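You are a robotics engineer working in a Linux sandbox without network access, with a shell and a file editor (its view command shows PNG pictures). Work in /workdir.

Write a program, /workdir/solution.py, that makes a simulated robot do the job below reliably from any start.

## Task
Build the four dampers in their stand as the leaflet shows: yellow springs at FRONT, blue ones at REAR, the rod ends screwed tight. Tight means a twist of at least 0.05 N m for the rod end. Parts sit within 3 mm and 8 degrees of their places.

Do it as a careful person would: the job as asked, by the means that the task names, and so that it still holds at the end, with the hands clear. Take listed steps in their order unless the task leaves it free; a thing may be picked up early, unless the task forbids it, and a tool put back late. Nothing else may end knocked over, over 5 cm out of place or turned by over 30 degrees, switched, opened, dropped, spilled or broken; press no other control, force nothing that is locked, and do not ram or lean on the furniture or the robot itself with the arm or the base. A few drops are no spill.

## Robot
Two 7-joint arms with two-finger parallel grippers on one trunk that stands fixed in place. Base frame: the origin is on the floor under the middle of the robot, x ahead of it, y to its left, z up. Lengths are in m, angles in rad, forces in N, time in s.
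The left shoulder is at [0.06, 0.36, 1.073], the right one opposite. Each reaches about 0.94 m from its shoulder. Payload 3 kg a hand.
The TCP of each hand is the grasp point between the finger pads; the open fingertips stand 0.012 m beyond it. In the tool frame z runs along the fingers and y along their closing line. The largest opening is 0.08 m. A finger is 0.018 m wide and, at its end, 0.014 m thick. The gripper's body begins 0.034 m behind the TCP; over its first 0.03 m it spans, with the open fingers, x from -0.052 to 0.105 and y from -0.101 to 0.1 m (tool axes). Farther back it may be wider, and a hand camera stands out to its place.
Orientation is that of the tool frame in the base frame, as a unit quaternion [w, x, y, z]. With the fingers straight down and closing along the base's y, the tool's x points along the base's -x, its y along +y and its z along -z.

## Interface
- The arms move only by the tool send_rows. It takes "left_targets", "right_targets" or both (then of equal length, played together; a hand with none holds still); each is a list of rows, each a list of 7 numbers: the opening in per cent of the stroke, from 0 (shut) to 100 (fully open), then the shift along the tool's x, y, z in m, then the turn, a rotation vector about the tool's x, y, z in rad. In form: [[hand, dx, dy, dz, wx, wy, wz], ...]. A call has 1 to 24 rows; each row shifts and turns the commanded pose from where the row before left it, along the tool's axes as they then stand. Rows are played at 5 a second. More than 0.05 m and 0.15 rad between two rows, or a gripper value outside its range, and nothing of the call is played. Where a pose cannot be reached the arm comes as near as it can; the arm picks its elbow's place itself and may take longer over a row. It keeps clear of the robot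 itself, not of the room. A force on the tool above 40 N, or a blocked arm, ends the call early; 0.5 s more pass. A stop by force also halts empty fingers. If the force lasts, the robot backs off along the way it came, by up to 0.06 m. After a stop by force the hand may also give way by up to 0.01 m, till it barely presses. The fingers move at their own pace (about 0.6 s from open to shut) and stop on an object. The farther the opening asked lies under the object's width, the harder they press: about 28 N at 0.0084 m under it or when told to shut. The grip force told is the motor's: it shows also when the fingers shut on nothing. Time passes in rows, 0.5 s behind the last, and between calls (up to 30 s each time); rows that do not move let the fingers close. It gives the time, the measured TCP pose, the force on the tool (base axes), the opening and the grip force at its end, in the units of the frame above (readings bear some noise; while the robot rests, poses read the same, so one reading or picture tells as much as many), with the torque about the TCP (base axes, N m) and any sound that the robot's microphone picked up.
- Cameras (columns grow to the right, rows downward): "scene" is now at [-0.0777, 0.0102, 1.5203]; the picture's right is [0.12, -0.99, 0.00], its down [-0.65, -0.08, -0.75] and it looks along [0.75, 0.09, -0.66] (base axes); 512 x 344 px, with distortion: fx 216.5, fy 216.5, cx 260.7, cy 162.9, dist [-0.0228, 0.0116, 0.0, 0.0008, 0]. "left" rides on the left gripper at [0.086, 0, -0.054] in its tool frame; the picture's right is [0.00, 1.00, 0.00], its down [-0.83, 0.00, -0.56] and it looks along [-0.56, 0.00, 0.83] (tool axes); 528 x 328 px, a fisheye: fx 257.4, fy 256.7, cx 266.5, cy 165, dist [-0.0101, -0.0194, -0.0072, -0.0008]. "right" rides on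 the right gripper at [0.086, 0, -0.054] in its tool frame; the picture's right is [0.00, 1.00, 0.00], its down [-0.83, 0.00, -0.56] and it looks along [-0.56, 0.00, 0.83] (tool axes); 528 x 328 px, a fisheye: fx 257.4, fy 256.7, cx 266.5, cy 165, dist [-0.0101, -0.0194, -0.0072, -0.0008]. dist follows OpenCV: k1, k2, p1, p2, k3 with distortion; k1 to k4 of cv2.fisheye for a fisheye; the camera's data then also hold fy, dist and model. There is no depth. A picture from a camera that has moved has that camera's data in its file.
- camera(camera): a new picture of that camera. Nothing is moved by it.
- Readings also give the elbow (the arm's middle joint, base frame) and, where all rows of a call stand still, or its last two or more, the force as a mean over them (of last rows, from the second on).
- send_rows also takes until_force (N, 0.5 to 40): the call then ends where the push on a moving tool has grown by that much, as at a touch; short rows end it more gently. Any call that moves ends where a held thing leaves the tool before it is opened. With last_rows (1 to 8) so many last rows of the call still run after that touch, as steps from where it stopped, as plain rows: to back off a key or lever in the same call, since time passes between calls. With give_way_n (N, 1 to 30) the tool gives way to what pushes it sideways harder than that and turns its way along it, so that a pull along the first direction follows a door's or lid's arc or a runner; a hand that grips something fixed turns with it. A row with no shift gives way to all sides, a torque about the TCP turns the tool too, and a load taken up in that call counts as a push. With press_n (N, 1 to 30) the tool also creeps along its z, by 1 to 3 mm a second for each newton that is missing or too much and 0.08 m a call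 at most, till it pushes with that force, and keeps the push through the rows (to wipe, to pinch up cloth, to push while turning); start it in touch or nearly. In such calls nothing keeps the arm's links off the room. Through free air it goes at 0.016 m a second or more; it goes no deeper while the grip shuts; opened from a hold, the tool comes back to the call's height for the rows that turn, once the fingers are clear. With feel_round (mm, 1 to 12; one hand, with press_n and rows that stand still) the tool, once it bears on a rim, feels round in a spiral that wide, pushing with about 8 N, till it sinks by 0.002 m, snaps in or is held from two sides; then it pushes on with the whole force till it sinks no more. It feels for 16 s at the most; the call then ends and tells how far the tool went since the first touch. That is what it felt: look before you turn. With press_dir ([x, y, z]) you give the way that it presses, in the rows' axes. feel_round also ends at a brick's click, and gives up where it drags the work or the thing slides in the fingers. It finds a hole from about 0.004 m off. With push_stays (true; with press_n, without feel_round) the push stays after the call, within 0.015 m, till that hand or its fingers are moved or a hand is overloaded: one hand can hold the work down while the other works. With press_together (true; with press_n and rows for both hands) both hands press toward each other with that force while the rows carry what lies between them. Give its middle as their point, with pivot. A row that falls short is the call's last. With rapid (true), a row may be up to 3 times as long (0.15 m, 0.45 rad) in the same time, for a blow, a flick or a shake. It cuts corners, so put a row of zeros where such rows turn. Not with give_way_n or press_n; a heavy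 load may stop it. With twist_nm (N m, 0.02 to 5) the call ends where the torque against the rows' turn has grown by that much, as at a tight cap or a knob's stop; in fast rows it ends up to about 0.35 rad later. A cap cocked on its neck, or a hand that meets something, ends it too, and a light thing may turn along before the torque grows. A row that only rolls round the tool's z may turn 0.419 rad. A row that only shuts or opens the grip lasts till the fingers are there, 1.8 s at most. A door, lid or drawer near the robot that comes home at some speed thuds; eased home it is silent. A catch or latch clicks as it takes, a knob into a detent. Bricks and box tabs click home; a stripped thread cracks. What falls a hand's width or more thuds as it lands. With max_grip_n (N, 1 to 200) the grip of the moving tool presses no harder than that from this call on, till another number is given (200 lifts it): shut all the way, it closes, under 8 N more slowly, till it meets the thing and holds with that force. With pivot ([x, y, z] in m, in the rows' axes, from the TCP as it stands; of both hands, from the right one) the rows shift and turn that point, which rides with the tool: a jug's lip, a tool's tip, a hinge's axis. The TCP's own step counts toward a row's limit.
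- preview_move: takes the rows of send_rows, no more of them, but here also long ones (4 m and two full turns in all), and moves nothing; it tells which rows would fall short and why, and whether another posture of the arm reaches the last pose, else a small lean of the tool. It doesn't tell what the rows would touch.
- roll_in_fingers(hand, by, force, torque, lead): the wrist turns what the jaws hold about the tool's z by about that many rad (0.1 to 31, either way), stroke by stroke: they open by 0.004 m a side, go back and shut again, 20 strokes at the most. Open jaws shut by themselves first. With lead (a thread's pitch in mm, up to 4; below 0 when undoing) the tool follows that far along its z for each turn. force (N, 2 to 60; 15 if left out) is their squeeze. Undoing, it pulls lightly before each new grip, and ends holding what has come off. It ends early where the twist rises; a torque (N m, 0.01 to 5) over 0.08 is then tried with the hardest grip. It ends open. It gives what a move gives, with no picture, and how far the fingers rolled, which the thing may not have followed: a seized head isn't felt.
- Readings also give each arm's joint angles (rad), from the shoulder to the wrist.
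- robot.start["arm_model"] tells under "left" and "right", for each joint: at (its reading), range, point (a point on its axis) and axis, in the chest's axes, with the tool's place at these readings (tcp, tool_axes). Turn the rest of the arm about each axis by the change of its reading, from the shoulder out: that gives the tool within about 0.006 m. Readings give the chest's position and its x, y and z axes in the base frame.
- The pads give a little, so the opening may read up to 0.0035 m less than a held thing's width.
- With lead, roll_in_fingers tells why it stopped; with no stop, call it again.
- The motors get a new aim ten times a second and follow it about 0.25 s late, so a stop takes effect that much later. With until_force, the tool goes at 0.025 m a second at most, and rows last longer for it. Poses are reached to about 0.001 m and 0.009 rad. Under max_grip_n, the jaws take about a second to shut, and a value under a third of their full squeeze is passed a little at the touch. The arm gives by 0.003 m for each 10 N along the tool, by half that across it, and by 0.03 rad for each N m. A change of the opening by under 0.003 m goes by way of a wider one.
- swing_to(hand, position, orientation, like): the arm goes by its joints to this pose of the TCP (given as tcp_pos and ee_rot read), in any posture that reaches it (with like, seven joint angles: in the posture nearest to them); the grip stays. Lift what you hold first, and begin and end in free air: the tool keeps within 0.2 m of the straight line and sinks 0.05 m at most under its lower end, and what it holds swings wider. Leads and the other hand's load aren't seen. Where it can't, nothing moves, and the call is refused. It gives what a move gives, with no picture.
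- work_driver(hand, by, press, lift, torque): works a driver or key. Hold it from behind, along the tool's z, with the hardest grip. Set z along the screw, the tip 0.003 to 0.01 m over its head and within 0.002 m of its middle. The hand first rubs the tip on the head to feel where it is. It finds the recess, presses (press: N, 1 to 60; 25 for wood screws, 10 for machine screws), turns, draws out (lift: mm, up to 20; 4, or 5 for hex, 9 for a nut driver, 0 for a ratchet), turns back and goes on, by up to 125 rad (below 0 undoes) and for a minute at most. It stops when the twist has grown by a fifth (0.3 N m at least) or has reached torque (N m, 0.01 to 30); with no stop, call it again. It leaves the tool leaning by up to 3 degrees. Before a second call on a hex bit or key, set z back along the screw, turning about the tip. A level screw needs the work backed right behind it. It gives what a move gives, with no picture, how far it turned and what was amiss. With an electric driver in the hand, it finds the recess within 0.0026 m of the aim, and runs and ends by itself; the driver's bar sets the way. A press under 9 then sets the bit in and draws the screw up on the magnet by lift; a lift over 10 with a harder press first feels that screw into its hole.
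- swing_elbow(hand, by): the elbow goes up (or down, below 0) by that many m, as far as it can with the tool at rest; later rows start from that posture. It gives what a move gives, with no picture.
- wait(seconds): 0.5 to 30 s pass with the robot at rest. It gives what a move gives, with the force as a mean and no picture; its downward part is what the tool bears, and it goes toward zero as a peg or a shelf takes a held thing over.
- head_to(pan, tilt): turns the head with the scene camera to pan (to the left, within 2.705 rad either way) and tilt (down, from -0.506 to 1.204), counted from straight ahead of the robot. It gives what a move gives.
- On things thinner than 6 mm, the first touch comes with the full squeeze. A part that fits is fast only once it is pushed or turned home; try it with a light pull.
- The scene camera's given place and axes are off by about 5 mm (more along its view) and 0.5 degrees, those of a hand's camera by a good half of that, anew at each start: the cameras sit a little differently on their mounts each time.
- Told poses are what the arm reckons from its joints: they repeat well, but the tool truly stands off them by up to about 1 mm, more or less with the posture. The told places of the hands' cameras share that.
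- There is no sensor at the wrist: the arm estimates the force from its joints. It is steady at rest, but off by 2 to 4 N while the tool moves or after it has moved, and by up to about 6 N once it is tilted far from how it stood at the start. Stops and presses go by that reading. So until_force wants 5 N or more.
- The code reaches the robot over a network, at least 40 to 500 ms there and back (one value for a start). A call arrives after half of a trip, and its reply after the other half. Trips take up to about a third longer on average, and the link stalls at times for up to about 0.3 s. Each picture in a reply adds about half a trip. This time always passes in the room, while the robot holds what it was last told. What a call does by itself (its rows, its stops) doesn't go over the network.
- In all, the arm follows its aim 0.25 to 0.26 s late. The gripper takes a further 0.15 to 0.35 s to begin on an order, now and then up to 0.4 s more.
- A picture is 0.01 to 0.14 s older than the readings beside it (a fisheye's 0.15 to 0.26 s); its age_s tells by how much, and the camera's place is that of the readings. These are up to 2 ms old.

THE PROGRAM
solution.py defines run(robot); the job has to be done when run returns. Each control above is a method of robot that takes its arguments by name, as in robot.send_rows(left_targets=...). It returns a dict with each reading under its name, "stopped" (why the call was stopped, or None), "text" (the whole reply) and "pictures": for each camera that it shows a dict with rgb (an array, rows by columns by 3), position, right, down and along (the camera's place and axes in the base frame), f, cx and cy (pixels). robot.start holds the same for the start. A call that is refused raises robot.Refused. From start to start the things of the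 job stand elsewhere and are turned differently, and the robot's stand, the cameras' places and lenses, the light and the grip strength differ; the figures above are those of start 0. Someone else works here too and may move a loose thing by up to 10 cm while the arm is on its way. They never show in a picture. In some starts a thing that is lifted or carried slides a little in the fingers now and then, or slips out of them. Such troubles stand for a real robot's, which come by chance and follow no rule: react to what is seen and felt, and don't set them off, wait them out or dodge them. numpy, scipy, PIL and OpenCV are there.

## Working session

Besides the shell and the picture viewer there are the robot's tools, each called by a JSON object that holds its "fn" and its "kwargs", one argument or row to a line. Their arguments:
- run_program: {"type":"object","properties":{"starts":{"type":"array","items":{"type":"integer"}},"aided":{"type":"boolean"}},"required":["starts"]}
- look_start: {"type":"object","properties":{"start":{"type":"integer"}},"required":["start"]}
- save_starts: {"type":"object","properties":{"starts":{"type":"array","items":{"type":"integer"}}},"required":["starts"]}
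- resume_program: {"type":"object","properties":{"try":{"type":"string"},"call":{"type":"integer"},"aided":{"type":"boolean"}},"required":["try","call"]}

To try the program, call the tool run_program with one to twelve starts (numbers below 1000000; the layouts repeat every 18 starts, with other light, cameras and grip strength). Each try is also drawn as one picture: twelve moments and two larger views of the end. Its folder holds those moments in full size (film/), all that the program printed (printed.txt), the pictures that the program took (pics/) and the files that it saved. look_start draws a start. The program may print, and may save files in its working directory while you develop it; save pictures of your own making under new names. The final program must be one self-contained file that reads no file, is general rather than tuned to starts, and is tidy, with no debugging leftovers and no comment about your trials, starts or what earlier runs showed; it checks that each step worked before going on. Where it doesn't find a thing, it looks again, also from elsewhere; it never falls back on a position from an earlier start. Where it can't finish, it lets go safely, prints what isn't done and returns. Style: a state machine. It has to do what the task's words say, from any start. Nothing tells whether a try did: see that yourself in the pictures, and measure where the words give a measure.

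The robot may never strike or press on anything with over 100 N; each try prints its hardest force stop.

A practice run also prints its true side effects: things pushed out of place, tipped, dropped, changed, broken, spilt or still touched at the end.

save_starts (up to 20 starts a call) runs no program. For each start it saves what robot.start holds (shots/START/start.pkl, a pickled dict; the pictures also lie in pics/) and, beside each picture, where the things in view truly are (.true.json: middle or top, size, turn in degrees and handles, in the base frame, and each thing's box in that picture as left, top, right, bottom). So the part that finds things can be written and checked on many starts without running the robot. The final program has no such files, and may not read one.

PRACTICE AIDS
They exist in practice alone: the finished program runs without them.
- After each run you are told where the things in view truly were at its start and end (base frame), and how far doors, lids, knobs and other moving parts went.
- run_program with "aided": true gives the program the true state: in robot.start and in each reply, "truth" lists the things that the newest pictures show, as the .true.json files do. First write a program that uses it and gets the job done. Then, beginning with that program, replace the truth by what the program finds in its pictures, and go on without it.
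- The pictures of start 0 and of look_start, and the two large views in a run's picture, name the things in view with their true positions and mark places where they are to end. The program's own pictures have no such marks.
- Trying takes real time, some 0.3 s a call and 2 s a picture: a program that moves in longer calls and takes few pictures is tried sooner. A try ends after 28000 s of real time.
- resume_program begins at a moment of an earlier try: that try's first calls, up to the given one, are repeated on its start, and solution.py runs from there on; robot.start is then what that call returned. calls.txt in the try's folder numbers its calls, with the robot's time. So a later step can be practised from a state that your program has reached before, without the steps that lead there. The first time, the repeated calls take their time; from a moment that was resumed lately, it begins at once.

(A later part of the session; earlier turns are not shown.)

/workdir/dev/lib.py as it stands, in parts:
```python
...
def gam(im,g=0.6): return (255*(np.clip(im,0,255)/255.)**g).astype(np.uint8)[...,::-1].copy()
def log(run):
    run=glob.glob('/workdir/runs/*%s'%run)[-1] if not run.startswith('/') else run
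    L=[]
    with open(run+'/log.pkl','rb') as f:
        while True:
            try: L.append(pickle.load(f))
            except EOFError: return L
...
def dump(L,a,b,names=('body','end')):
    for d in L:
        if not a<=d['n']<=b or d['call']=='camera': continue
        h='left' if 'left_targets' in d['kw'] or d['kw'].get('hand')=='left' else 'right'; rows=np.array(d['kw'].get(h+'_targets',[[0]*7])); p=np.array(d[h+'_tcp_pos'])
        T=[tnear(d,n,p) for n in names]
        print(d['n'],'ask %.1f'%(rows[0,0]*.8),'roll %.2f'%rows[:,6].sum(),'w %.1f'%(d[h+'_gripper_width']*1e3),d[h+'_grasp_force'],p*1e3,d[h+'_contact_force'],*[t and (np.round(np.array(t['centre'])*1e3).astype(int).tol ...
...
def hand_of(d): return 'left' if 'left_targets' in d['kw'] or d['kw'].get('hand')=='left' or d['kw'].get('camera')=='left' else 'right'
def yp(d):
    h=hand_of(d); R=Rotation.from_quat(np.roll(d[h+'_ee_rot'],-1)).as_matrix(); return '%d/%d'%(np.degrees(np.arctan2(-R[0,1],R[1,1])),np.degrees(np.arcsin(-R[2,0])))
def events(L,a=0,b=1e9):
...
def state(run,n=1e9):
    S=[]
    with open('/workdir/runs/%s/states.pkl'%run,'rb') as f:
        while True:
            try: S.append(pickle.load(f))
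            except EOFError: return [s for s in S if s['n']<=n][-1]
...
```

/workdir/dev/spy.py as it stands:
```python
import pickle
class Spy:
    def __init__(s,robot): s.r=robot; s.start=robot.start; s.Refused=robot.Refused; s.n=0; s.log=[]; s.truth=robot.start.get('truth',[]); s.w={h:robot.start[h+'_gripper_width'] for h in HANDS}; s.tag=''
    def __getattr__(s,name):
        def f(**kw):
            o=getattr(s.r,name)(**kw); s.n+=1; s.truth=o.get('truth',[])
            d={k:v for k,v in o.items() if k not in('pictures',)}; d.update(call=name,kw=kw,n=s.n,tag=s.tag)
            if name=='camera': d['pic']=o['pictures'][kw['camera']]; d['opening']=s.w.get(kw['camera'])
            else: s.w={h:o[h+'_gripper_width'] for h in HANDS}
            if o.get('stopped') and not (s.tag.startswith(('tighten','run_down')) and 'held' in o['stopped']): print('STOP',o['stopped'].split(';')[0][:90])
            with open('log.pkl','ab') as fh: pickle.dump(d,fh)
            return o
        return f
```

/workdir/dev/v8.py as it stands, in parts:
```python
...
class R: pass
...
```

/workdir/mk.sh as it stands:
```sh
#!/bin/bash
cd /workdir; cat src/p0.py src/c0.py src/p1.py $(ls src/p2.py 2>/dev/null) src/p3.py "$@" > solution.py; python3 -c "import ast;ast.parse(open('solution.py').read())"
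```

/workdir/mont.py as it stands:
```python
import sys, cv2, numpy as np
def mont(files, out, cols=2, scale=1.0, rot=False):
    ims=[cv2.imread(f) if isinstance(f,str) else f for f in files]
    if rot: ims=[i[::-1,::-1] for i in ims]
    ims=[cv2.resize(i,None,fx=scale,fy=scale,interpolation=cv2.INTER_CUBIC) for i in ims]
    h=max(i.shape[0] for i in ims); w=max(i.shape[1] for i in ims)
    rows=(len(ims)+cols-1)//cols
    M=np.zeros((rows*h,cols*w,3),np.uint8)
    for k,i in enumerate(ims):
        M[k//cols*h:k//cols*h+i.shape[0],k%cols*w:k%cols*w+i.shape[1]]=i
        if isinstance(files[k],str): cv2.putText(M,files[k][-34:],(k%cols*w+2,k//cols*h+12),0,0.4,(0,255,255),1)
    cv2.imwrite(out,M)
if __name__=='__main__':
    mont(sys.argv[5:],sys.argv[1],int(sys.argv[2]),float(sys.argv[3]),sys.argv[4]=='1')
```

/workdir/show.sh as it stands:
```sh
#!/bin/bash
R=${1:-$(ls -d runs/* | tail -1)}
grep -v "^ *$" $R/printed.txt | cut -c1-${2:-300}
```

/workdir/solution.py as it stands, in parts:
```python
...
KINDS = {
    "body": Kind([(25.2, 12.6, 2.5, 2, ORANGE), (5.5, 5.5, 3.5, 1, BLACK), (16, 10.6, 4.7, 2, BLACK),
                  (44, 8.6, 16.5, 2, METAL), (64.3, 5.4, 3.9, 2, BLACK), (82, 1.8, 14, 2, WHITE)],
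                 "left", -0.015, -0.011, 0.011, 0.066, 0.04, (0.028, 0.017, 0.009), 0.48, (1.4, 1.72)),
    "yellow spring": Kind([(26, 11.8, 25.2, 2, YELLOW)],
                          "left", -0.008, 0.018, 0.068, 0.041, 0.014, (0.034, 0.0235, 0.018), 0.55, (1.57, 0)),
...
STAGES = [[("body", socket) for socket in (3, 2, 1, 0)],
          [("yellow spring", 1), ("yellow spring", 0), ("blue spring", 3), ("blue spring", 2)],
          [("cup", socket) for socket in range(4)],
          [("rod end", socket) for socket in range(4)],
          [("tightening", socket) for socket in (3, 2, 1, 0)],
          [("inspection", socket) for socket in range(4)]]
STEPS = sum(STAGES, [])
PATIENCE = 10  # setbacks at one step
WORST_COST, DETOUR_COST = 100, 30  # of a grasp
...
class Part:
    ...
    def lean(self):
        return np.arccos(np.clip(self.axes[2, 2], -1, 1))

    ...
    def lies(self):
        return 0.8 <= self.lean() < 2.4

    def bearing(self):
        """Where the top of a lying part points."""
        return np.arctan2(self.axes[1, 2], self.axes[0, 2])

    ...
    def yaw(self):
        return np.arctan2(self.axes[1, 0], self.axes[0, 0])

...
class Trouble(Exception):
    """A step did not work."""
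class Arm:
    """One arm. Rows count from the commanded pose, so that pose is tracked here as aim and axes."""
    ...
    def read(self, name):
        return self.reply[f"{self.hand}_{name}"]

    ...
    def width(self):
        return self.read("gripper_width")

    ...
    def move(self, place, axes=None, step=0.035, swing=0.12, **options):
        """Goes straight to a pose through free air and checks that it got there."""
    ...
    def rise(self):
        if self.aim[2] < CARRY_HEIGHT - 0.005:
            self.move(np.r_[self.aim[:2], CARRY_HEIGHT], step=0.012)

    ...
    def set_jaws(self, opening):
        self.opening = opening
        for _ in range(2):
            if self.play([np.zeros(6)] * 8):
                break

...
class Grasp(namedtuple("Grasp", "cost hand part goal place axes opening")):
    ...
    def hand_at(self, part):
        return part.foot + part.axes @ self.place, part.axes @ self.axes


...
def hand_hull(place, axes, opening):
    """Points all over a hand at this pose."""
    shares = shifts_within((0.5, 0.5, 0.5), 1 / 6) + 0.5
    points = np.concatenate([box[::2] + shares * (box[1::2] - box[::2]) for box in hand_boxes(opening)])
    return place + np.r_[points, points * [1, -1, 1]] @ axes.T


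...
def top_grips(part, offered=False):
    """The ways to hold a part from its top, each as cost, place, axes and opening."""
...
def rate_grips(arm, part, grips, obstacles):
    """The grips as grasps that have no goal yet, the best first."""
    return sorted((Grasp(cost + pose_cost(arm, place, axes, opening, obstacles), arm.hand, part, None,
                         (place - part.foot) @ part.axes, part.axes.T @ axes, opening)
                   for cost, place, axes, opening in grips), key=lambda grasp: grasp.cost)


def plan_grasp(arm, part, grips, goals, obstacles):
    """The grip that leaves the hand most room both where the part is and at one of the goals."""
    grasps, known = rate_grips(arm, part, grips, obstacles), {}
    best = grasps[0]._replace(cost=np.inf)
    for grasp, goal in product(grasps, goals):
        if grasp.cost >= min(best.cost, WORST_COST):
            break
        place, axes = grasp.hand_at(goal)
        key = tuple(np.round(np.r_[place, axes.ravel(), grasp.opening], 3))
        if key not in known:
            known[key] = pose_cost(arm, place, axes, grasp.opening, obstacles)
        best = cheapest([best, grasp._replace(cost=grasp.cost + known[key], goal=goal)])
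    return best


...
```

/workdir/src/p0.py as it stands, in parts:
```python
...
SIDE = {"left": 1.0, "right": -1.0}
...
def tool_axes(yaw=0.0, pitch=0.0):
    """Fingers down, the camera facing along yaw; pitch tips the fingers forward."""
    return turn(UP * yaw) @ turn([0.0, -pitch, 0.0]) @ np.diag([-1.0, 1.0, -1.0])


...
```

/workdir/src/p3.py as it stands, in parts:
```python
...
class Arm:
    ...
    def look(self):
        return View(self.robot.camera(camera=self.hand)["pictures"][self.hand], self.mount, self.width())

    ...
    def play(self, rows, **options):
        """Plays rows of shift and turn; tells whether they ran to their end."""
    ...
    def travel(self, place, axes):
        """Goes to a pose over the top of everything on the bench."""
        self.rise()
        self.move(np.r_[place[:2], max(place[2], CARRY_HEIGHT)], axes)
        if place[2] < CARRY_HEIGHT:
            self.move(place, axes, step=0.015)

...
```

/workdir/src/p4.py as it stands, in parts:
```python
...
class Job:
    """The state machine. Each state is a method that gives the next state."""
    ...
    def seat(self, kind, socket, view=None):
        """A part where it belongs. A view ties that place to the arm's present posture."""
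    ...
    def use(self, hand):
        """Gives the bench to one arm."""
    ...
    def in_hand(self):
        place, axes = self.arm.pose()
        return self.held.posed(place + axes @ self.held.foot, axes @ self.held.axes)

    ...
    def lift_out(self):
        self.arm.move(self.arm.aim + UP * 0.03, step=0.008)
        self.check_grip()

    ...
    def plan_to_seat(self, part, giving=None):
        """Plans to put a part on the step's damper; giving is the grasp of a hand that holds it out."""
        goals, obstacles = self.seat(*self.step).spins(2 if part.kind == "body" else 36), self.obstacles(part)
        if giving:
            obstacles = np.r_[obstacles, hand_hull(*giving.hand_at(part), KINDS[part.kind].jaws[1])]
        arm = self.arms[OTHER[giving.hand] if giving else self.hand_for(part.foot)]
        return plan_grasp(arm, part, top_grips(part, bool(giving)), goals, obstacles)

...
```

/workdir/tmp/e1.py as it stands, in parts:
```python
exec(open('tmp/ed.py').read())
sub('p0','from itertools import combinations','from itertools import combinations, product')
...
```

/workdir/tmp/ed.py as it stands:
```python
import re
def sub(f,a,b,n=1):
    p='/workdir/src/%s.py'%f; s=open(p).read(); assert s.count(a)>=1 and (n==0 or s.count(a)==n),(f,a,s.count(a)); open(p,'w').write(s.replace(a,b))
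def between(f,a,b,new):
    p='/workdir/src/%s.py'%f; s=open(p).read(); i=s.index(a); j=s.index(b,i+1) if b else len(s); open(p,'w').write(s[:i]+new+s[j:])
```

```bash
cd /workdir && cat > tmp/e2.py <<'E'
exec(open('tmp/ed.py').read())
sub('p3','''def plan_grasp(arm, part, grips, goals, obstacles):
    """The grip that leaves the hand most room both where the part is and at one of the goals."""
    grasps, known = rate_grips(arm, part, grips, obstacles), {}
''','''def plan_grasp(arm, part, grips, goals, obstacles, giver=None):
    """The grip that leaves the hand most room, both at the part (and a hand that gives it) and at a goal."""
    grasps, known = rate_grips(arm, part, grips, obstacles if giver is None else giver), {}
''')
sub('p4','''        if giving:
            obstacles = np.r_[obstacles, hand_hull(*giving.hand_at(part), KINDS[part.kind].jaws[1])]
''','''        giver = giving and hand_hull(*giving.hand_at(part), KINDS[part.kind].jaws[1])
''')
sub('p4','top_grips(part, bool(giving)), goals, obstacles)','top_grips(part, bool(giving)), goals, obstacles, giver)')
E
python3 tmp/e2.py; (python3 dev/v8.py 0 "body" 16 & python3 dev/v8.py 1 "yellow spring,rod end" 16; wait) | sed 's/([^)]*)//g'
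cat > dev/drop.py <<'E'
# forced drops for practice of the recovery
DROPS={'body':2,'yellow spring':1,'blue spring':1,'cup':2,'rod end':2}
del STAGES[4:]; del STEPS[16:]
_rng=None
_carry=Job.carry_part
def carry_part(self):
    global _rng
    if _rng is None: _rng=np.random.default_rng(int(abs(self.stand['left'][0])*1e9)%100000+SEED)
    k=self.step[0]; a=self.arm
    left=sum(s[0]==k and s not in self.done for s in STEPS)
    if DROPS[k] and a.aim[2]<0.9 and (left<=DROPS[k] or _rng.random()<0.4):
        DROPS[k]-=1; self.robot.tag='drop '+k; self.lift_out(); a.rise()
        axes=self.grasp.hand_at(self.grasp.goal)[1]; P=self.seat(*self.step).foot-axes@self.held.foot; s=_rng.uniform(0,1)
        a.move(a.aim+s*(P-a.aim)*[1,1,0],axes); a.set_jaws(0.04); a.set_jaws(0.04); raise Trouble('DROPPED %s at %s'%(k,np.round(a.aim*1e3)))
    return _carry(self)
Job.carry_part=carry_part
SEED=0
E
cat > dev/dbg.py <<'E'

_run=run
def _hook(name,after):
    f=getattr(Job,name)
    def g(self,*a,**k):
        if name in STATES: self.robot.tag='%s %s %s'%((name,)+self.step)
        pre=self.held; r=f(self,*a,**k)
        if after: after(self,r,pre,*a)
        return r
    g.__name__=name; setattr(Job,name,g)
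def note(*a):
    with open('notes.txt','a') as f: print(*a,file=f)
np.set_printoptions(suppress=True,linewidth=200,precision=1)
STATES=('find_stand','find_part','find_stray','pick_part','carry_part','insert_part','check_part','find_eye','run_down','tighten','inspect','recover','finish','examine','straighten','lay_aside','hold_out','take_over')
for n in STATES: _hook(n,None)
_hook('measure_held',lambda s,r,pre,v:note(s.robot.n,s.robot.tag,'held',s.held.foot*1e3,'d',(s.held.foot-pre.foot)*1e3,'lean %.1f'%np.degrees(s.in_hand().lean())))
_hook('lifts_damper',lambda s,r,pre,k:note(s.robot.n,s.robot.tag,'lifted',r))
_hook('measure_eye',lambda s,r,pre:note(s.robot.n,s.robot.tag,'sunk %.1f'%(r[1]*1e3)))
def _yp(A): return '%d/%d'%(np.degrees(np.arctan2(-A[0,1]-A[1,0],A[1,1]-A[0,0])),np.degrees(np.arcsin(-A[2,0])))
def _gr(s,r,pre,*a):
    g=s.grasp
    if g and (r is None or r==s.pick_part): note(s.robot.n,s.robot.tag,'GRASP',s.after_pick.__name__,g.hand,g.part.foot*1e3,'cost %.1f open %.0f'%(g.cost,g.opening*1e3),*([] if g.goal is None else [_yp(g.hand_at(g.part)[1]),_yp(g.hand_at(g.goal)[1]),g.goal.foot*1e3]),'w %.1f'%(s.arm.width()*1e3))
_hook('close_on',_gr); _hook('find_stray',_gr)
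_low=Arm.lower
def _l(self,p): h=_low(self,p); note(self.robot.n,self.robot.tag,'high %.1f'%(h*1e3)); return h
Arm.lower=_l
ROB=[]
import sys
def _wrapf(name):
    f=globals()[name]
    def g(views,p,*a,**k):
        r=f(views,p,*a,**k); R=ROB[0]; who=sys._getframe(1).f_code.co_name
        if who!='spot_parts': q=p[0] if isinstance(p,list) else p; note(R.n,R.tag,who,name[:3],r.kind,'m %.2f'%r.match,r.foot*1e3,'d',(r.foot-q.foot)*1e3,'yaw %.0f lean %.0f'%(np.degrees(r.bearing() if r.lies() else r.yaw()),np.degrees(r.lean())))
        return r
    globals()[name]=g
_wrapf('best_match'); _wrapf('fit_part')
_print=print
def print(*a,**k):
    if 'file' in k: return _print(*a,**k)
    _print(ROB[0].n,ROB[0].tag.split(' ',1)[-1],'::',*a); note(ROB[0].n,'PRINT',*a)
def _state(self):
    with open('states.pkl','ab') as f: pickle.dump(dict(n=self.robot.n,stand=self.stand,done=self.done,step=self.step,pegs=self.pegs,stock=[(p.kind,p.foot,p.axes) for p in self.stock],mount={h:a.mount for h,a in self.arms.items()}),f)
_hook('next_step',lambda s,r,pre:_state(s))
def run(robot):
    ROB[:]=[Spy(robot)]; _run(ROB[0]); _print(' '*3000)
E
./mk.sh src/p4.py dev/spy.py dev/dbg.py dev/drop.py; sed -i 's/^PATIENCE = 10/PATIENCE = 7/' solution.py
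```

```text
body |  l1/1 0+0s |  linf/10 1+0s |  l9/1 1+0s |  linf/inf 1+0s |  l4/0 1+1s |  l1/1 0+0s |  l3/2 0+1s |  linf/inf 1+0s |  l6/1 1+1s |  linf/6 0+0s |  l8/2 3+0s |  l170/1 1+0s |  l99/2 1+1s |  linf/60 1+0s |  r5/1 1+1s |  l6/2 1+1s
yellow spring |  l2/1 1+0s |  r3/2 0+1s |  l2/3 0+1s |  r51/7 0+0s |  r2/2 1+1s |  linf/61 1+0s |  l48/6 1+0s |  linf/inf 1+0s |  l95/4 0+0s |  r1/2 1+1s |  l4/1 1+1s |  l4/2 0+0s |  l4/2 0+0s |  l3/1 1+1s |  l2/2 1+1s |  l3/2 1+1s
rod end |  l7/1 0+0s |  r7/1 0+0s |  linf/3 0+0s |  linf/inf 0+0s |  r8/2 0+0s |  linf/inf 0+0s |  r8/1 0+0s |  l8/1 0+1s |  r8/2 0+0s |  l8/2 0+1s |  r8/2 0+0s |  r8/1 0+0s |  l7/2 0+1s |  l7/2 0+1s |  r7/1 0+1s |  linf/4 0+0s
```

{"fn": "run_program", "kwargs": {
  "starts": [10,11],
  "aided": true
}}

```text
start 10: the program crashed; ended at 250 s after 151 calls; force stops 0; side effects: none; picture: runs/040_start10/film.png
truly, at the start (base frame, m): damper body middle [0.782, 0.331, 0.793], turned -81.0 degrees; damper spring middle [0.609, 0.317, 0.778], turned -63.0 degrees; spring cup middle [0.801, -0.121, 0.758], turned -82.0 degrees; damper body middle [0.789, 0.287, 0.793], turned -81.0 degrees; damper spring middle [0.649, 0.239, 0.778], turned -63.0 degrees; spring cup middle [0.807, -0.165, 0.758], turned -82.0 degrees; damper body middle [0.796, 0.244, 0.793], turned -81.0 degrees; damper spring middle [0.669, 0.2, 0.778], turned -63.0 degrees; spring cup middle [0.814, -0.208, 0.758], turned -82.0 degrees; damper body middle [0.802, 0.2, 0.793], turned -81.0 degrees; damper spring middle [0.629, 0.278, 0.778], turned -63.0 degrees; spring cup middle [0.82, -0.252, 0.758], turned -82.0 degrees; rod end middle [0.757, -0.128, 0.765], turned -82.0 degrees; rod end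 middle [0.764, -0.171, 0.765], turned -82.0 degrees; rod end middle [0.77, -0.215, 0.765], turned -82.0 degrees; rod end middle [0.777, -0.258, 0.765], turned -82.0 degrees
truly, at the end (base frame, m): damper body middle [0.765, -0.049, 0.797], turned -90.0 degrees; damper spring middle [0.609, 0.317, 0.778], turned -63.0 degrees; spring cup middle [0.801, -0.121, 0.758], turned -82.0 degrees; damper body middle [0.697, 0.165, 0.751], turned -75.0 degrees; damper spring middle [0.649, 0.239, 0.778], turned -63.0 degrees; spring cup middle [0.807, -0.165, 0.758], turned -82.0 degrees; damper body middle [0.765, 0.006, 0.797], turned -90.0 degrees; damper spring middle [0.669, 0.2, 0.778], turned -63.0 degrees; spring cup middle [0.814, -0.208, 0.758], turned -82.0 degrees; damper body middle [0.765, 0.062, 0.797], turned -90.0 degrees; damper spring middle [0.629, 0.278, 0.778], turned -63.0 degrees; spring cup middle [0.82, -0.252, 0.758], turned -82.0 degrees; rod end middle [0.757, -0.128, 0.765], turned -82.0 degrees; rod end middle [0.764, -0.171, 0.765], turned -82.0 degrees; rod end middle [0.77, -0.215, 0.765], turned -82.0 degrees; rod end middle [0.777, -0.258, 0.765], turned -82.0 degrees
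79 body :: carry_part: DROPPED body at [779. 183. 930.]
solution.py:1383: RuntimeWarning: invalid value encountered in arcsin
  def _yp(A): return '%d/%d'%(np.degrees(np.arctan2(-A[0,1]-A[1,0],A[1,1]-A[0,0])),np.degrees(np.arcsin(-A[2,0])))
Traceback (most recent call last):
  File "solution.py", line 1409, in run
    ROB[:]=[Spy(robot)]; _run(ROB[0]); _print(' '*3000)
                         ~~~~^^^^^^^^
  File "solution.py", line 1351, in run
    Job(robot).run()
    ~~~~~~~~~~~~~~^^
  File "solution.py", line 805, in run
    state = state()
  File "solution.py", line 1372, in g
    if after: after(self,r,pre,*a)
              ~~~~~^^^^^^^^^^^^^^^
  File "solution.py", line 1386, in _gr
    if g and (r is None or r==s.pick_part): note(s.robot.n,s.robot.tag,'GRASP',s.after_pick.__name__,g.hand,g.part.foot*1e3,'cost %.1f open %.0f'%(g.cost,g.opening*1e3),*([] if g.goal is None else [_yp(g.hand_at(g.part)[1]),_yp(g.hand_at(g.goal)[1]),g.goal.foot*1e3]),'w %.1f'%(s.arm.width()*1e3))
                                                                                                                                                                                                                                ~~~^^^^^^^^^^^^^^^^^^^^^^
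  File "solution.py", line 1383, in _yp
    def _yp(A): return '%d/%d'%(np.degrees(np.arctan2(-A[0,1]-A[1,0],A[1,1]-A[0,0])),np.degrees(np.arcsin(-A[2,0])))
                       ~~~~~~~^~~~~~~~~~~~~~~~~~~~~~~~~~~~~~~~~~~~~~~~~~~~~~~~~~~~~~~~~~~~~~~~~~~~~~~~~~~~~~~~~~~~~~
ValueError: cannot convert float NaN to integer

start 11: the program ran to its end; ended at 1571 s after 721 calls; force stops 0; side effects: sk spring3 on the floor; picture: runs/040_start11/film.png
truly, at the start (base frame, m): damper body middle [0.821, 0.387, 0.793], turned -88.0 degrees; damper spring middle [0.741, 0.393, 0.778], turned -102.0 degrees; spring cup middle [0.784, -0.17, 0.758], turned -81.0 degrees; damper body middle [0.823, 0.343, 0.793], turned -88.0 degrees; damper spring middle [0.722, 0.307, 0.778], turned -102.0 degrees; spring cup middle [0.791, -0.213, 0.758], turned -81.0 degrees; damper body middle [0.824, 0.299, 0.793], turned -88.0 degrees; damper spring middle [0.713, 0.264, 0.778], turned -102.0 degrees; spring cup middle [0.798, -0.256, 0.758], turned -81.0 degrees; damper body middle [0.825, 0.255, 0.793], turned -88.0 degrees; damper spring middle [0.732, 0.35, 0.778], turned -102.0 degrees; spring cup middle [0.805, -0.3, 0.758], turned -81.0 degrees; rod end middle [0.741, -0.177, 0.765], turned -81.0 degrees; rod end middle [0.748, -0.22, 0.765], turned -81.0 degrees; rod end middle [0.755, -0.263, 0.765], turned -81.0 degrees; rod end middle [0.762, -0.307, 0.765], turned -81.0 degrees
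truly, at the end (base frame, m): damper body middle [0.765, -0.049, 0.797], turned -91.0 degrees; damper spring middle [0.741, 0.393, 0.778], turned -102.0 degrees; spring cup middle [0.784, -0.17, 0.758], turned -81.0 degrees; damper body middle [0.765, 0.007, 0.797], turned -89.0 degrees; damper spring middle [0.722, 0.307, 0.778], turned -102.0 degrees; spring cup middle [0.791, -0.213, 0.758], turned -81.0 degrees; damper body middle [0.619, 0.119, 0.751], turned -118.0 degrees; damper spring middle [0.765, -0.049, 0.804], turned -147.0 degrees; spring cup middle [0.798, -0.256, 0.758], turned -81.0 degrees; damper body middle [0.624, -0.126, 0.751], turned -1.0 degrees; damper spring middle [0.255, 0.153, 0.012], turned 61.0 degrees; spring cup middle [0.765, -0.049, 0.832], turned -55.0 degrees; rod end middle [0.741, -0.177, 0.765], turned -81.0 degrees; rod end middle [0.748, -0.22, 0.765], turned -81.0 degrees; rod end middle [0.755, -0.263, 0.765], turned -81.0 degrees; rod end middle [0.765, -0.049, 0.856], turned 1.0 degrees
```

```bash
cd /workdir; sed -i 's/np.arcsin(-A\[2,0\])/np.arcsin(-A[2,0]*0.99999)/' dev/dbg.py; sed -i 's/np.arcsin(-R\[2,0\])/np.arcsin(-R[2,0]*0.99999)/' dev/lib.py; cat > notes.sh <<'E'
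#!/bin/bash
awk -v a=$2 -v b=$3 '$1>=a && $1<=b' runs/$1/notes.txt | grep -Ev "${4:-zzzz}" | sed 's/  */ /g; s/yellow spring/ysp/g; s/blue spring/bsp/g; s/_part//g' | cut -c1-150
E
chmod +x notes.sh; ./notes.sh 040_start10 128 160; ./show.sh runs/040_start11 110 | head -30
```

```text
128 insert body 1 high -0.4
132 check body 1 check bes body m 0.65 [763. 64.2 748.6] d [-1.5 0.5 -1. ] yaw 90 lean 0
151 find_stray body 0 measure_stray bes body m 0.57 [742.5 182.3 760.7] d [-2.6 14.9 17.3] yaw -161 lean 98
151 find_stray body 0 measure_stray fit body m 0.55 [742. 181.3 758. ] d [-0.5 -1. -2.7] yaw -162 lean 97
151 find_stray body 0 measure_stray bes body m 0.55 [742. 181.3 758. ] d [0. 0. 0.] yaw -162 lean 97
98 body :: carry_part: DROPPED body at [765.  66. 930.]
123 body :: carry_part: DROPPED body at [784. 141. 930.]
149 body 1 :: pick_part: there is no room to take the body
174 body 1 :: pick_part: there is no room to take the body
199 body 0 :: pick_part: there is no room to take the body
224 body 0 :: pick_part: there is no room to take the body
249 body 0 :: pick_part: there is no room to take the body
276 body 0 :: pick_part: there is no room to take the body
301 body 1 :: pick_part: there is no room to take the body
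326 body 1 :: pick_part: there is no room to take the body
351 body 1 :: pick_part: there is no room to take the body
378 body 0 :: pick_part: there is no room to take the body
489 blue spring :: carry_part: DROPPED blue spring at [753. 121. 931.]
516 blue spring 2 :: find_stray: no blue spring is seen
545 blue spring 2 :: find_stray: no blue spring is seen
574 blue spring 2 :: find_stray: no blue spring is seen
603 blue spring 2 :: find_stray: no blue spring is seen
632 blue spring 2 :: find_stray: no blue spring is seen
661 blue spring 2 :: find_stray: no blue spring is seen
721 rod end 3 :: Not done: body of damper 2, counted from FRONT.
721 rod end 3 :: Not done: body of damper 1, counted from FRONT.
721 rod end 3 :: Not done: yellow spring of damper 2, counted from FRONT.
721 rod end 3 :: Not done: yellow spring of damper 1, counted from FRONT.
721 rod end 3 :: Not done: blue spring of damper 3, counted from FRONT.
721 rod end 3 :: Not done: cup of damper 1, counted from FRONT.
721 rod end 3 :: Not done: cup of damper 2, counted from FRONT.
721 rod end 3 :: Not done: cup of damper 3, counted from FRONT.
721 rod end 3 :: Not done: rod end of damper 1, counted from FRONT.
721 rod end 3 :: Not done: rod end of damper 2, counted from FRONT.
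721 rod end 3 :: Not done: rod end of damper 3, counted from FRONT.
```

```bash
cd /workdir && ./notes.sh 040_start11 124 226 "examine"; cat > tmp/a.py <<'E'
exec(open('dev/lib.py').read())
ims=[]
for r,a,b in (('040_start10',133,151),('040_start11',131,149)):
    L=log(r); M=state(r)['mount']
    C=[d for d in L if a<=d['n']<=b and d['call']=='camera'][-6:]; print([d['n'] for d in C])
    ims+=[gam(d['pic']['rgb'],0.7)[::-1,::-1] for d in (C[1],C[2],C[4])]
cv2.imwrite('tmp/m.png',np.hstack([np.vstack(ims[:3]),np.vstack(ims[3:])]))
E
python3 tmp/a.py
```

```text
149 find_stray body 1 measure_stray bes body m 0.76 [849.9 38.9 758.1] d [12.4 -3.6 16.3] yaw 80 lean 99
149 find_stray body 1 measure_stray fit body m 0.77 [851.5 39. 758.2] d [1.7 0.1 0.1] yaw 81 lean 99
149 find_stray body 1 measure_stray bes body m 0.78 [851.5 39. 758.2] d [0. 0. 0.] yaw 81 lean 99
149 find_stray body 1 GRASP hold_out left [851.5 39. 758.2] cost inf open 28 81/-22 -89/75 [650. 30.4 930.7] w 79.8
149 PRINT pick: there is no room to take the body
174 find_stray body 1 measure_stray bes body m 0.73 [848.6 39.8 761.9] d [10.4 -1.6 20.3] yaw 80 lean 99
174 find_stray body 1 measure_stray fit body m 0.73 [851.4 39.3 759.9] d [ 2.8 -0.5 -2. ] yaw 82 lean 99
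174 find_stray body 1 measure_stray bes body m 0.76 [851.4 39.3 759.9] d [0. 0. 0.] yaw 82 lean 99
174 find_stray body 1 GRASP hold_out left [851.4 39.3 759.9] cost inf open 28 81/-22 -89/75 [650. 30.5 930.7] w 79.8
174 PRINT pick: there is no room to take the body
199 find_stray body 0 measure_stray bes body m 0.74 [854.4 37.2 751. ] d [17. -5.9 8.2] yaw 85 lean 90
199 find_stray body 0 measure_stray fit body m 0.75 [852.3 38.2 756.6] d [-2.1 1. 5.6] yaw 82 lean 97
199 find_stray body 0 measure_stray bes body m 0.76 [852.3 38.2 756.6] d [0. 0. 0.] yaw 82 lean 97
199 find_stray body 0 GRASP hold_out left [852.3 38.2 756.6] cost inf open 28 81/-22 -90/74 [650. 30.1 930.6] w 79.8
199 PRINT pick: there is no room to take the body
224 find_stray body 0 measure_stray bes body m 0.74 [849.9 38.9 758.5] d [11.4 -3.6 16.3] yaw 80 lean 98
224 find_stray body 0 measure_stray fit body m 0.74 [851.6 38.6 758.3] d [ 1.8 -0.4 -0.2] yaw 81 lean 99
224 find_stray body 0 measure_stray bes body m 0.76 [851.6 38.6 758.3] d [0. 0. 0.] yaw 81 lean 99
224 find_stray body 0 GRASP hold_out left [851.6 38.6 758.3] cost inf open 28 81/-22 -90/75 [650. 30.6 930.7] w 79.8
224 PRINT pick: there is no room to take the body
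[141, 143, 145, 147, 149, 151]
[139, 141, 143, 145, 147, 149]
```

View /workdir/tmp/m.png

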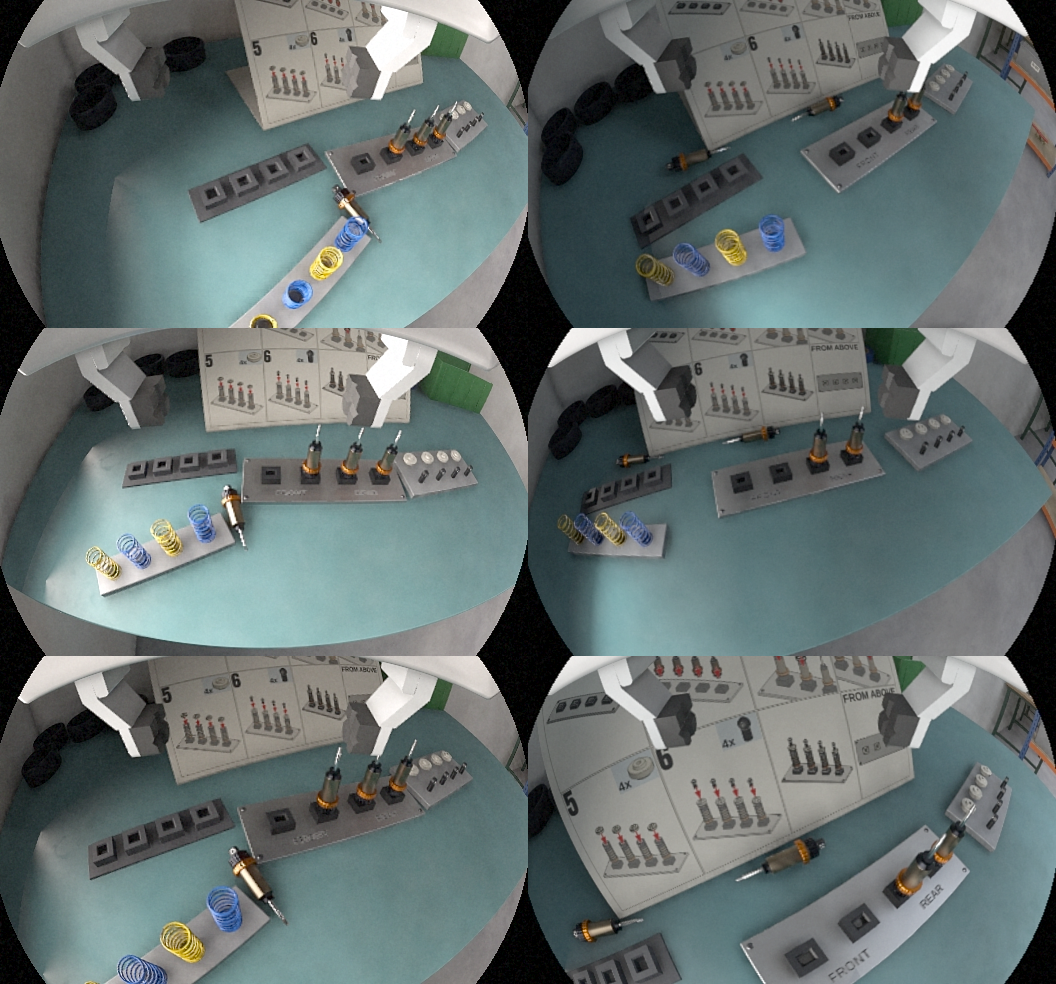

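```bash
cd /workdir && cat > tmp/a.py <<'E'
exec(open('dev/lib.py').read())
for r in sorted(glob.glob('/workdir/runs/*/log.pkl')):
    r=r[:-8]
    if not r.endswith(('start1','start2','start10','start11')) or r[-10:-7] in('025','038'): continue
    L=[d for d in log(r) if d['call']=='send_rows']; t0=None
    for p,d in zip(L,L[1:]):
        h=hand_of(d)
        if hand_of(p)!=h: continue
        rows=np.array(d['kw'][h+'_targets']); same=abs(rows[0,0]-p['kw'][h+'_targets'][0][0])<0.01
        if p[h+'_grasp_force']<3<d[h+'_grasp_force']: t0=d['time']; P0=np.array(d[h+'_tcp_pos'])
        if same and p[h+'_grasp_force']>5 and p[h+'_gripper_width']-d[h+'_gripper_width']>0.002 and not d['tag'].startswith(('run_down','tighten')):
            print(r[-11:],d['n'],d['tag'],'t %.1f-%.1f'%(p['time']-t0,d['time']-t0),np.round((p[h+'_tcp_pos']-P0)*1e3),np.round((d[h+'_tcp_pos']-P0)*1e3),'w %.1f %.1f'%(p[h+'_gripper_width']*1e3,d[h+'_gripper_width']*1e3),p[h+'_grasp_force'],(d['stopped'] or '')[:30])
E
python3 tmp/a.py; ./notes.sh 040_start11 226 450 "examine|measure_stray bes"
```

```text
/022_start1 144 carry spring 3 t 0.0-2.7 [0. 0. 0.] [ 0.  0. 31.] w 23.6 0.0 13.3 stopped in row 5 (left hand): 
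/022_start2 146 carry spring 3 t 3.3-5.8 [  0.   0. 136.] [  41. -220.  135.] w 23.5 0.0 13.8 stopped in row 10 (left hand):
/024_start1 117 carry body 0 t 0.0-2.2 [0. 0. 0.] [ 0.  0. 29.] w 17.0 9.6 25.2 stopped in row 5 (left hand): 
/024_start1 135 carry spring 1 t 1.8-3.9 [ 0.  0. 30.] [ -1.  -0. 137.] w 23.2 17.4 21.0 
/024_start1 446 screw 3 t 3.8-5.1 [-0.  0. -0.] [ 0.  0. -0.] w 13.0 10.9 13.6 
/024_start2 79 carry body 1 t 0.0-1.9 [0. 0. 0.] [-0.  0. 30.] w 16.8 9.9 24.6 stopped in row 5 (left hand): 
/024_start2 478 screw 2 t 11.8-13.6 [ 0.  0. -0.] [ 0.  0. -0.] w 11.2 8.3 5.5 stopped in row 2 (left hand): 
/037_start2 75 carry_part body 2 t 3.9-6.6 [  1.   0. 119.] [ -79. -308.  119.] w 16.8 9.9 25.1 stopped in row 11 (left hand):
/037_start2 225 carry_part yellow spring 1 t 1.6-4.3 [-0. -0. 31.] [  0.   0. 138.] w 23.5 17.7 20.9 stopped in row 10 (left hand):
249 find_stray body 0 measure_stray fit body m 0.77 [851.1 38.9 760.6] d [0.8 0.1 2.3] yaw 80 lean 101
249 find_stray body 0 GRASP hold_out left [851.1 38.9 760.6] cost inf open 28 80/-22 -89/78 [650. 31.4 930.7] w 79.8
249 PRINT pick: there is no room to take the body
276 find_stray body 0 measure_stray fit body m 0.73 [851.2 38.7 758.3] d [ 1.8 -0.5 -1.6] yaw 81 lean 99
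276 find_stray body 0 GRASP hold_out left [851.2 38.7 758.3] cost inf open 28 81/-22 -89/75 [650. 30.5 930.7] w 79.8
276 PRINT pick: there is no room to take the body
301 find_stray body 1 measure_stray fit body m 0.72 [852.5 38.8 756.6] d [ 3.2 -0.1 -2.2] yaw 82 lean 97
301 find_stray body 1 GRASP hold_out left [852.5 38.8 756.6] cost inf open 28 82/-22 -89/74 [650. 30. 930.6] w 79.8
301 PRINT pick: there is no room to take the body
326 find_stray body 1 measure_stray fit body m 0.75 [851.7 38.7 757.1] d [ 1.3 -0.8 -1.7] yaw 81 lean 98
326 find_stray body 1 GRASP hold_out left [851.7 38.7 757.1] cost inf open 28 81/-22 -90/75 [650. 30.2 930.7] w 79.8
326 PRINT pick: there is no room to take the body
351 find_stray body 1 measure_stray fit body m 0.78 [851.6 39.1 758.3] d [ 1.7 -0.3 -0.7] yaw 81 lean 98
351 find_stray body 1 GRASP hold_out left [851.6 39.1 758.3] cost inf open 28 81/-22 -90/75 [650. 30.4 930.7] w 79.8
351 PRINT pick: there is no room to take the body
378 find_stray body 0 measure_stray fit body m 0.73 [852.9 38.7 755.4] d [-0.3 1. 3.6] yaw 83 lean 97
378 find_stray body 0 GRASP hold_out left [852.9 38.7 755.4] cost inf open 28 82/-22 -89/73 [650. 29.8 930.6] w 79.8
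378 PRINT pick: there is no room to take the body
403 find_stray body 0 measure_stray fit body m 0.73 [852. 38.4 757.2] d [ 2. -0.9 -1.5] yaw 82 lean 97
403 find_stray body 0 GRASP lay_aside left [852. 38.4 757.2] cost 99.7 open 49 -57/28 -94/28 [ 586.8 -149.2 756.1] w 79.8
406 pick body 0 pick bes body m 0.72 [852.5 39.4 757.2] d [0.5 1. 0. ] yaw 82 lean 97
406 pick body 0 pick fit body m 0.73 [851.9 39.5 757.2] d [-0.6 0.2 -0. ] yaw 81 lean 97
410 pick body 0 GRASP lay_aside left [851.9 39.5 757.2] cost 99.7 open 49 -58/28 -94/28 [ 586.8 -149.2 756.1] w 16.6
417 lay_aside body 0 high 1.0
438 find_stray body 0 measure_stray fit body m 0.69 [880.7 335.2 759.4] d [0.1 0.4 2. ] yaw -95 lean 101
438 find_stray body 0 GRASP lay_aside left [880.7 335.2 759.4] cost 11.0 open 49 -54/22 -5/22 [587.2 158.8 759.8] w 80.0
441 pick body 0 pick bes body m 0.45 [880.7 335.2 759.4] d [0. 0. 0.] yaw -95 lean 101
441 pick body 0 pick fit body m 0.51 [879.6 336. 759.4] d [-1.1 0.8 -0. ] yaw -93 lean 101
446 pick body 0 GRASP lay_aside left [879.6 336. 759.4] cost 11.0 open 49 -53/22 -5/22 [587.2 158.8 759.8] w 16.6
```

```bash
cd /workdir && cat > dev/x8.py <<'E'
def run(robot):
    ROB[:]=[Spy(robot)]; R=ROB[0]; j=Job(R); rng=np.random.default_rng(int(robot.start['left_tcp_pos'][0]*1e4))
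    for kind,name,hand in (('yellow spring','damper spring','left'),('cup','spring cup','right')):
        a=j.use(hand); K=KINDS[kind]; s=SIDE[hand]
        def see():
            a.travel(np.array([.56,.035+.15*s,1.0]),tool_axes()); a.look(); return [np.r_[t['centre'],t['tilt']] for t in R.truth if t['name']==name]
        T=see(); known=list(T)
        for c,h in zip(T,rng.permutation([0.012,0.012,0.042,0.042])):
            p=np.r_[c[:2],0.752+K.grip]; A=tool_axes(0,0.15); a.opening=K.jaws[0]; a.travel(p,A); a.set_jaws(K.jaws[2])
            P=np.array([.64,.035+.02*s,.74+h+K.grip]); a.travel(P,A); v=np.array([.007,-.018*s,0])
            a.opening=K.jaws[1]+0.003; a.play([np.r_[v@A,0,0,0]]*5); R.wait(seconds=3); N=see()
            new=[n for n in N if min(np.linalg.norm((n-k)[:3]) for k in known)>0.005]; known=N
            _print(name[-6:],h,[np.round(np.r_[(n[:2]-(P+2*v)[:2])*1e3,n[3]]).astype(int).tolist() for n in new])
    _print(' '*3000)
E
./mk.sh src/p4.py dev/spy.py dev/dbg.py dev/x8.py
```

```text
(no output)
```

{"fn": "run_program", "kwargs": {
  "starts": [11,0,29,18],
  "aided": true
}}

```text
start 11: the program crashed; ended at 37 s after 17 calls; force stops 0; side effects: sk spring3 is still touched; sk spring2 is still touched; picture: runs/041_start11/film.png
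truly, at the start (base frame, m): damper body middle [0.821, 0.387, 0.793], turned -88.0 degrees; damper spring middle [0.741, 0.393, 0.778], turned -102.0 degrees; spring cup middle [0.784, -0.17, 0.758], turned -81.0 degrees; damper body middle [0.823, 0.343, 0.793], turned -88.0 degrees; damper spring middle [0.722, 0.307, 0.778], turned -102.0 degrees; spring cup middle [0.791, -0.213, 0.758], turned -81.0 degrees; damper body middle [0.824, 0.299, 0.793], turned -88.0 degrees; damper spring middle [0.713, 0.264, 0.778], turned -102.0 degrees; spring cup middle [0.798, -0.256, 0.758], turned -81.0 degrees; damper body middle [0.825, 0.255, 0.793], turned -88.0 degrees; damper spring middle [0.732, 0.35, 0.778], turned -102.0 degrees; spring cup middle [0.805, -0.3, 0.758], turned -81.0 degrees; rod end middle [0.741, -0.177, 0.765], turned -81.0 degrees; rod end middle [0.748, -0.22, 0.765], turned -81.0 degrees; rod end middle [0.755, -0.263, 0.765], turned -81.0 degrees; rod end middle [0.762, -0.307, 0.765], turned -81.0 degrees
truly, at the end (base frame, m): damper body middle [0.821, 0.387, 0.793], turned -88.0 degrees; damper spring middle [0.652, 0.002, 0.752], turned -175.0 degrees; spring cup middle [0.784, -0.17, 0.758], turned -81.0 degrees; damper body middle [0.823, 0.343, 0.793], turned -88.0 degrees; damper spring middle [0.722, 0.307, 0.778], turned -102.0 degrees; spring cup middle [0.791, -0.213, 0.758], turned -81.0 degrees; damper body middle [0.824, 0.299, 0.793], turned -88.0 degrees; damper spring middle [0.714, 0.264, 0.778], turned -103.0 degrees; spring cup middle [0.798, -0.256, 0.758], turned -81.0 degrees; damper body middle [0.825, 0.255, 0.793], turned -88.0 degrees; damper spring middle [0.732, 0.35, 0.778], turned -102.0 degrees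; spring cup middle [0.805, -0.3, 0.758], turned -81.0 degrees; rod end middle [0.741, -0.177, 0.765], turned -81.0 degrees; rod end middle [0.748, -0.22, 0.765], turned -81.0 degrees; rod end middle [0.755, -0.263, 0.765], turned -81.0 degrees; rod end middle [0.762, -0.307, 0.765], turned -81.0 degrees
spring 0.042 [[-2, -17, 90]]
Traceback (most recent call last):
  File "solution.py", line 1418, in run
    p=np.r_[c[:2],0.752+K.grip]; A=tool_axes(0,0.15); a.opening=K.jaws[0]; a.travel(p,A); a.set_jaws(K.jaws[2])
                                                                           ~~~~~~~~^^^^^
  File "solution.py", line 630, in travel
    self.move(place, axes, step=0.015)
    ~~~~~~~~~^^^^^^^^^^^^^^^^^^^^^^^^^
  File "solution.py", line 609, in move
    raise Trouble(f"the {self.hand} hand did not get to {np.round(place, 3)}")
<run_path>.Trouble: the left hand did not get to [0.7 0.3 0.8]

start 0: the program crashed; ended at 41 s after 17 calls; force stops 0; side effects: sk spring2 is still touched; sk spring3 is still touched; picture: runs/041_start0/film.png
truly, at the start (base frame, m): damper body middle [0.791, 0.429, 0.793], turned -97.0 degrees; damper spring middle [0.643, 0.36, 0.778], turned -71.0 degrees; spring cup middle [0.78, -0.146, 0.758], turned -112.0 degrees; damper body middle [0.786, 0.385, 0.793], turned -97.0 degrees; damper spring middle [0.672, 0.277, 0.778], turned -71.0 degrees; spring cup middle [0.764, -0.187, 0.758], turned -112.0 degrees; damper body middle [0.781, 0.341, 0.793], turned -97.0 degrees; damper spring middle [0.686, 0.236, 0.778], turned -71.0 degrees; spring cup middle [0.747, -0.227, 0.758], turned -112.0 degrees; damper body middle [0.776, 0.298, 0.793], turned -97.0 degrees; damper spring middle [0.658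, 0.319, 0.778], turned -71.0 degrees; spring cup middle [0.73, -0.268, 0.758], turned -112.0 degrees; rod end middle [0.74, -0.129, 0.765], turned -112.0 degrees; rod end middle [0.723, -0.17, 0.765], turned -112.0 degrees; rod end middle [0.706, -0.211, 0.765], turned -112.0 degrees; rod end middle [0.689, -0.251, 0.765], turned -112.0 degrees
truly, at the end (base frame, m): damper body middle [0.791, 0.429, 0.793], turned -97.0 degrees; damper spring middle [0.65, 0.03, 0.766], turned -71.0 degrees; spring cup middle [0.78, -0.146, 0.758], turned -112.0 degrees; damper body middle [0.786, 0.385, 0.793], turned -97.0 degrees; damper spring middle [0.672, 0.277, 0.778], turned -71.0 degrees; spring cup middle [0.764, -0.187, 0.758], turned -112.0 degrees; damper body middle [0.781, 0.341, 0.793], turned -97.0 degrees; damper spring middle [0.686, 0.234, 0.779], turned -71.0 degrees; spring cup middle [0.747, -0.227, 0.758], turned -112.0 degrees; damper body middle [0.776, 0.298, 0.793], turned -97.0 degrees; damper spring middle [0.658, 0.319, 0.778], turned -71.0 degrees; spring cup middle [0.73, -0.268, 0.758], turned -112.0 degrees; rod end middle [0.74, -0.129, 0.765], turned -112.0 degrees; rod end middle [0.723, -0.17, 0.765], turned -112.0 degrees; rod end middle [0.706, -0.211, 0.765], turned -112.0 degrees; rod end middle [0.689, -0.251, 0.765], turned -112.0 degrees
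spring 0.042 [[-4, 11, 0]]
Traceback (most recent call last):
  File "solution.py", line 1418, in run
    p=np.r_[c[:2],0.752+K.grip]; A=tool_axes(0,0.15); a.opening=K.jaws[0]; a.travel(p,A); a.set_jaws(K.jaws[2])
                                                                           ~~~~~~~~^^^^^
  File "solution.py", line 630, in travel
    self.move(place, axes, step=0.015)
    ~~~~~~~~~^^^^^^^^^^^^^^^^^^^^^^^^^
  File "solution.py", line 609, in move
    raise Trouble(f"the {self.hand} hand did not get to {np.round(place, 3)}")
<run_path>.Trouble: the left hand did not get to [0.7 0.3 0.8]

start 29: the program crashed; ended at 12 s after 6 calls; force stops 0; side effects: sk spring3 is still touched; picture: runs/041_start29/film.png
truly, at the start (base frame, m): damper body middle [0.821, 0.387, 0.793], turned -88.0 degrees; damper spring middle [0.741, 0.393, 0.778], turned -102.0 degrees; spring cup middle [0.784, -0.169, 0.758], turned -81.0 degrees; damper body middle [0.823, 0.343, 0.793], turned -88.0 degrees; damper spring middle [0.722, 0.307, 0.778], turned -102.0 degrees; spring cup middle [0.791, -0.213, 0.758], turned -81.0 degrees; damper body middle [0.824, 0.299, 0.793], turned -88.0 degrees; damper spring middle [0.713, 0.264, 0.778], turned -102.0 degrees; spring cup middle [0.798, -0.256, 0.758], turned -81.0 degrees; damper body middle [0.825, 0.255, 0.793], turned -88.0 degrees; damper spring middle [0.731, 0.35, 0.778], turned -102.0 degrees; spring cup middle [0.805, -0.3, 0.758], turned -81.0 degrees; rod end middle [0.741, -0.176, 0.765], turned -81.0 degrees; rod end middle [0.748, -0.22, 0.765], turned -81.0 degrees; rod end middle [0.755, -0.263, 0.765], turned -81.0 degrees; rod end middle [0.762, -0.307, 0.765], turned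 -81.0 degrees
truly, at the end (base frame, m): damper body middle [0.821, 0.387, 0.793], turned -88.0 degrees; damper spring middle [0.741, 0.393, 0.778], turned -102.0 degrees; spring cup middle [0.784, -0.169, 0.758], turned -81.0 degrees; damper body middle [0.823, 0.343, 0.793], turned -88.0 degrees; damper spring middle [0.722, 0.307, 0.778], turned -102.0 degrees; spring cup middle [0.791, -0.213, 0.758], turned -81.0 degrees; damper body middle [0.824, 0.299, 0.793], turned -88.0 degrees; damper spring middle [0.713, 0.264, 0.778], turned -102.0 degrees; spring cup middle [0.798, -0.256, 0.758], turned -81.0 degrees; damper body middle [0.825, 0.255, 0.793], turned -88.0 degrees; damper spring middle [0.732, 0.35, 0.778], turned -103.0 degrees; spring cup middle [0.805, -0.3, 0.758], turned -81.0 degrees; rod end middle [0.741, -0.176, 0.765], turned -81.0 degrees; rod end middle [0.748, -0.22, 0.765], turned -81.0 degrees; rod end middle [0.755, -0.263, 0.765], turned -81.0 degrees; rod end middle [0.762, -0.307, 0.765], turned -81.0 degrees
Traceback (most recent call last):
  File "solution.py", line 1418, in run
    p=np.r_[c[:2],0.752+K.grip]; A=tool_axes(0,0.15); a.opening=K.jaws[0]; a.travel(p,A); a.set_jaws(K.jaws[2])
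                                                                           ~~~~~~~~^^^^^
  File "solution.py", line 630, in travel
    self.move(place, axes, step=0.015)
    ~~~~~~~~~^^^^^^^^^^^^^^^^^^^^^^^^^
  File "solution.py", line 609, in move
    raise Trouble(f"the {self.hand} hand did not get to {np.round(place, 3)}")
<run_path>.Trouble: the left hand did not get to [0.7 0.4 0.8]

start 18: the program ran to its end; ended at 226 s after 96 calls; force stops 0; side effects: sk spring3 on the floor; picture: runs/041_start18/film.png
truly, at the start (base frame, m): damper body middle [0.791, 0.429, 0.793], turned -97.0 degrees; damper spring middle [0.643, 0.36, 0.778], turned -71.0 degrees; spring cup middle [0.78, -0.146, 0.758], turned -112.0 degrees; damper body middle [0.786, 0.385, 0.793], turned -97.0 degrees; damper spring middle [0.672, 0.277, 0.778], turned -71.0 degrees; spring cup middle [0.764, -0.187, 0.758], turned -112.0 degrees; damper body middle [0.781, 0.341, 0.793], turned -97.0 degrees; damper spring middle [0.686, 0.236, 0.778], turned -71.0 degrees; spring cup middle [0.747, -0.227, 0.758], turned -112.0 degrees; damper body middle [0.776, 0.298, 0.793], turned -97.0 degrees; damper spring middle [0.658, 0.319, 0.778], turned -71.0 degrees; spring cup middle [0.73, -0.268, 0.758], turned -112.0 degrees; rod end middle [0.74, -0.129, 0.765], turned -112.0 degrees; rod end middle [0.723, -0.17, 0.765], turned -112.0 degrees; rod end middle [0.706, -0.211, 0.765], turned -112.0 degrees; rod end middle [0.689, -0.251, 0.765], turned -112.0 degrees
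truly, at the end (base frame, m): damper body middle [0.791, 0.429, 0.793], turned -97.0 degrees; damper spring middle [0.649, -0.122, 0.752], turned 70.0 degrees; spring cup middle [0.664, 0.095, 0.746], turned -116.0 degrees; damper body middle [0.786, 0.385, 0.793], turned -97.0 degrees; damper spring middle [0.612, -0.032, 0.752], turned -32.0 degrees; spring cup middle [0.646, 0.015, 0.746], turned 76.0 degrees; damper body middle [0.781, 0.341, 0.793], turned -97.0 degrees; damper spring middle [0.665, -0.025, 0.766], turned -74.0 degrees; spring cup middle [0.631, 0.074, 0.746], turned -55.0 degrees; damper body middle [0.776, 0.298, 0.793], turned -97.0 degrees; damper spring middle [0.439, 0.102, 0.012], turned -110.0 degrees; spring cup middle [0.647, 0.058, 0.75], turned -16.0 degrees; rod end middle [0.74, -0.13, 0.765], turned -113.0 degrees; rod end middle [0.723, -0.171, 0.765], turned -113.0 degrees; rod end middle [0.706, -0.211, 0.765], turned -112.0 degrees; rod end middle [0.689, -0.252, 0.765], turned -112.0 degrees
```

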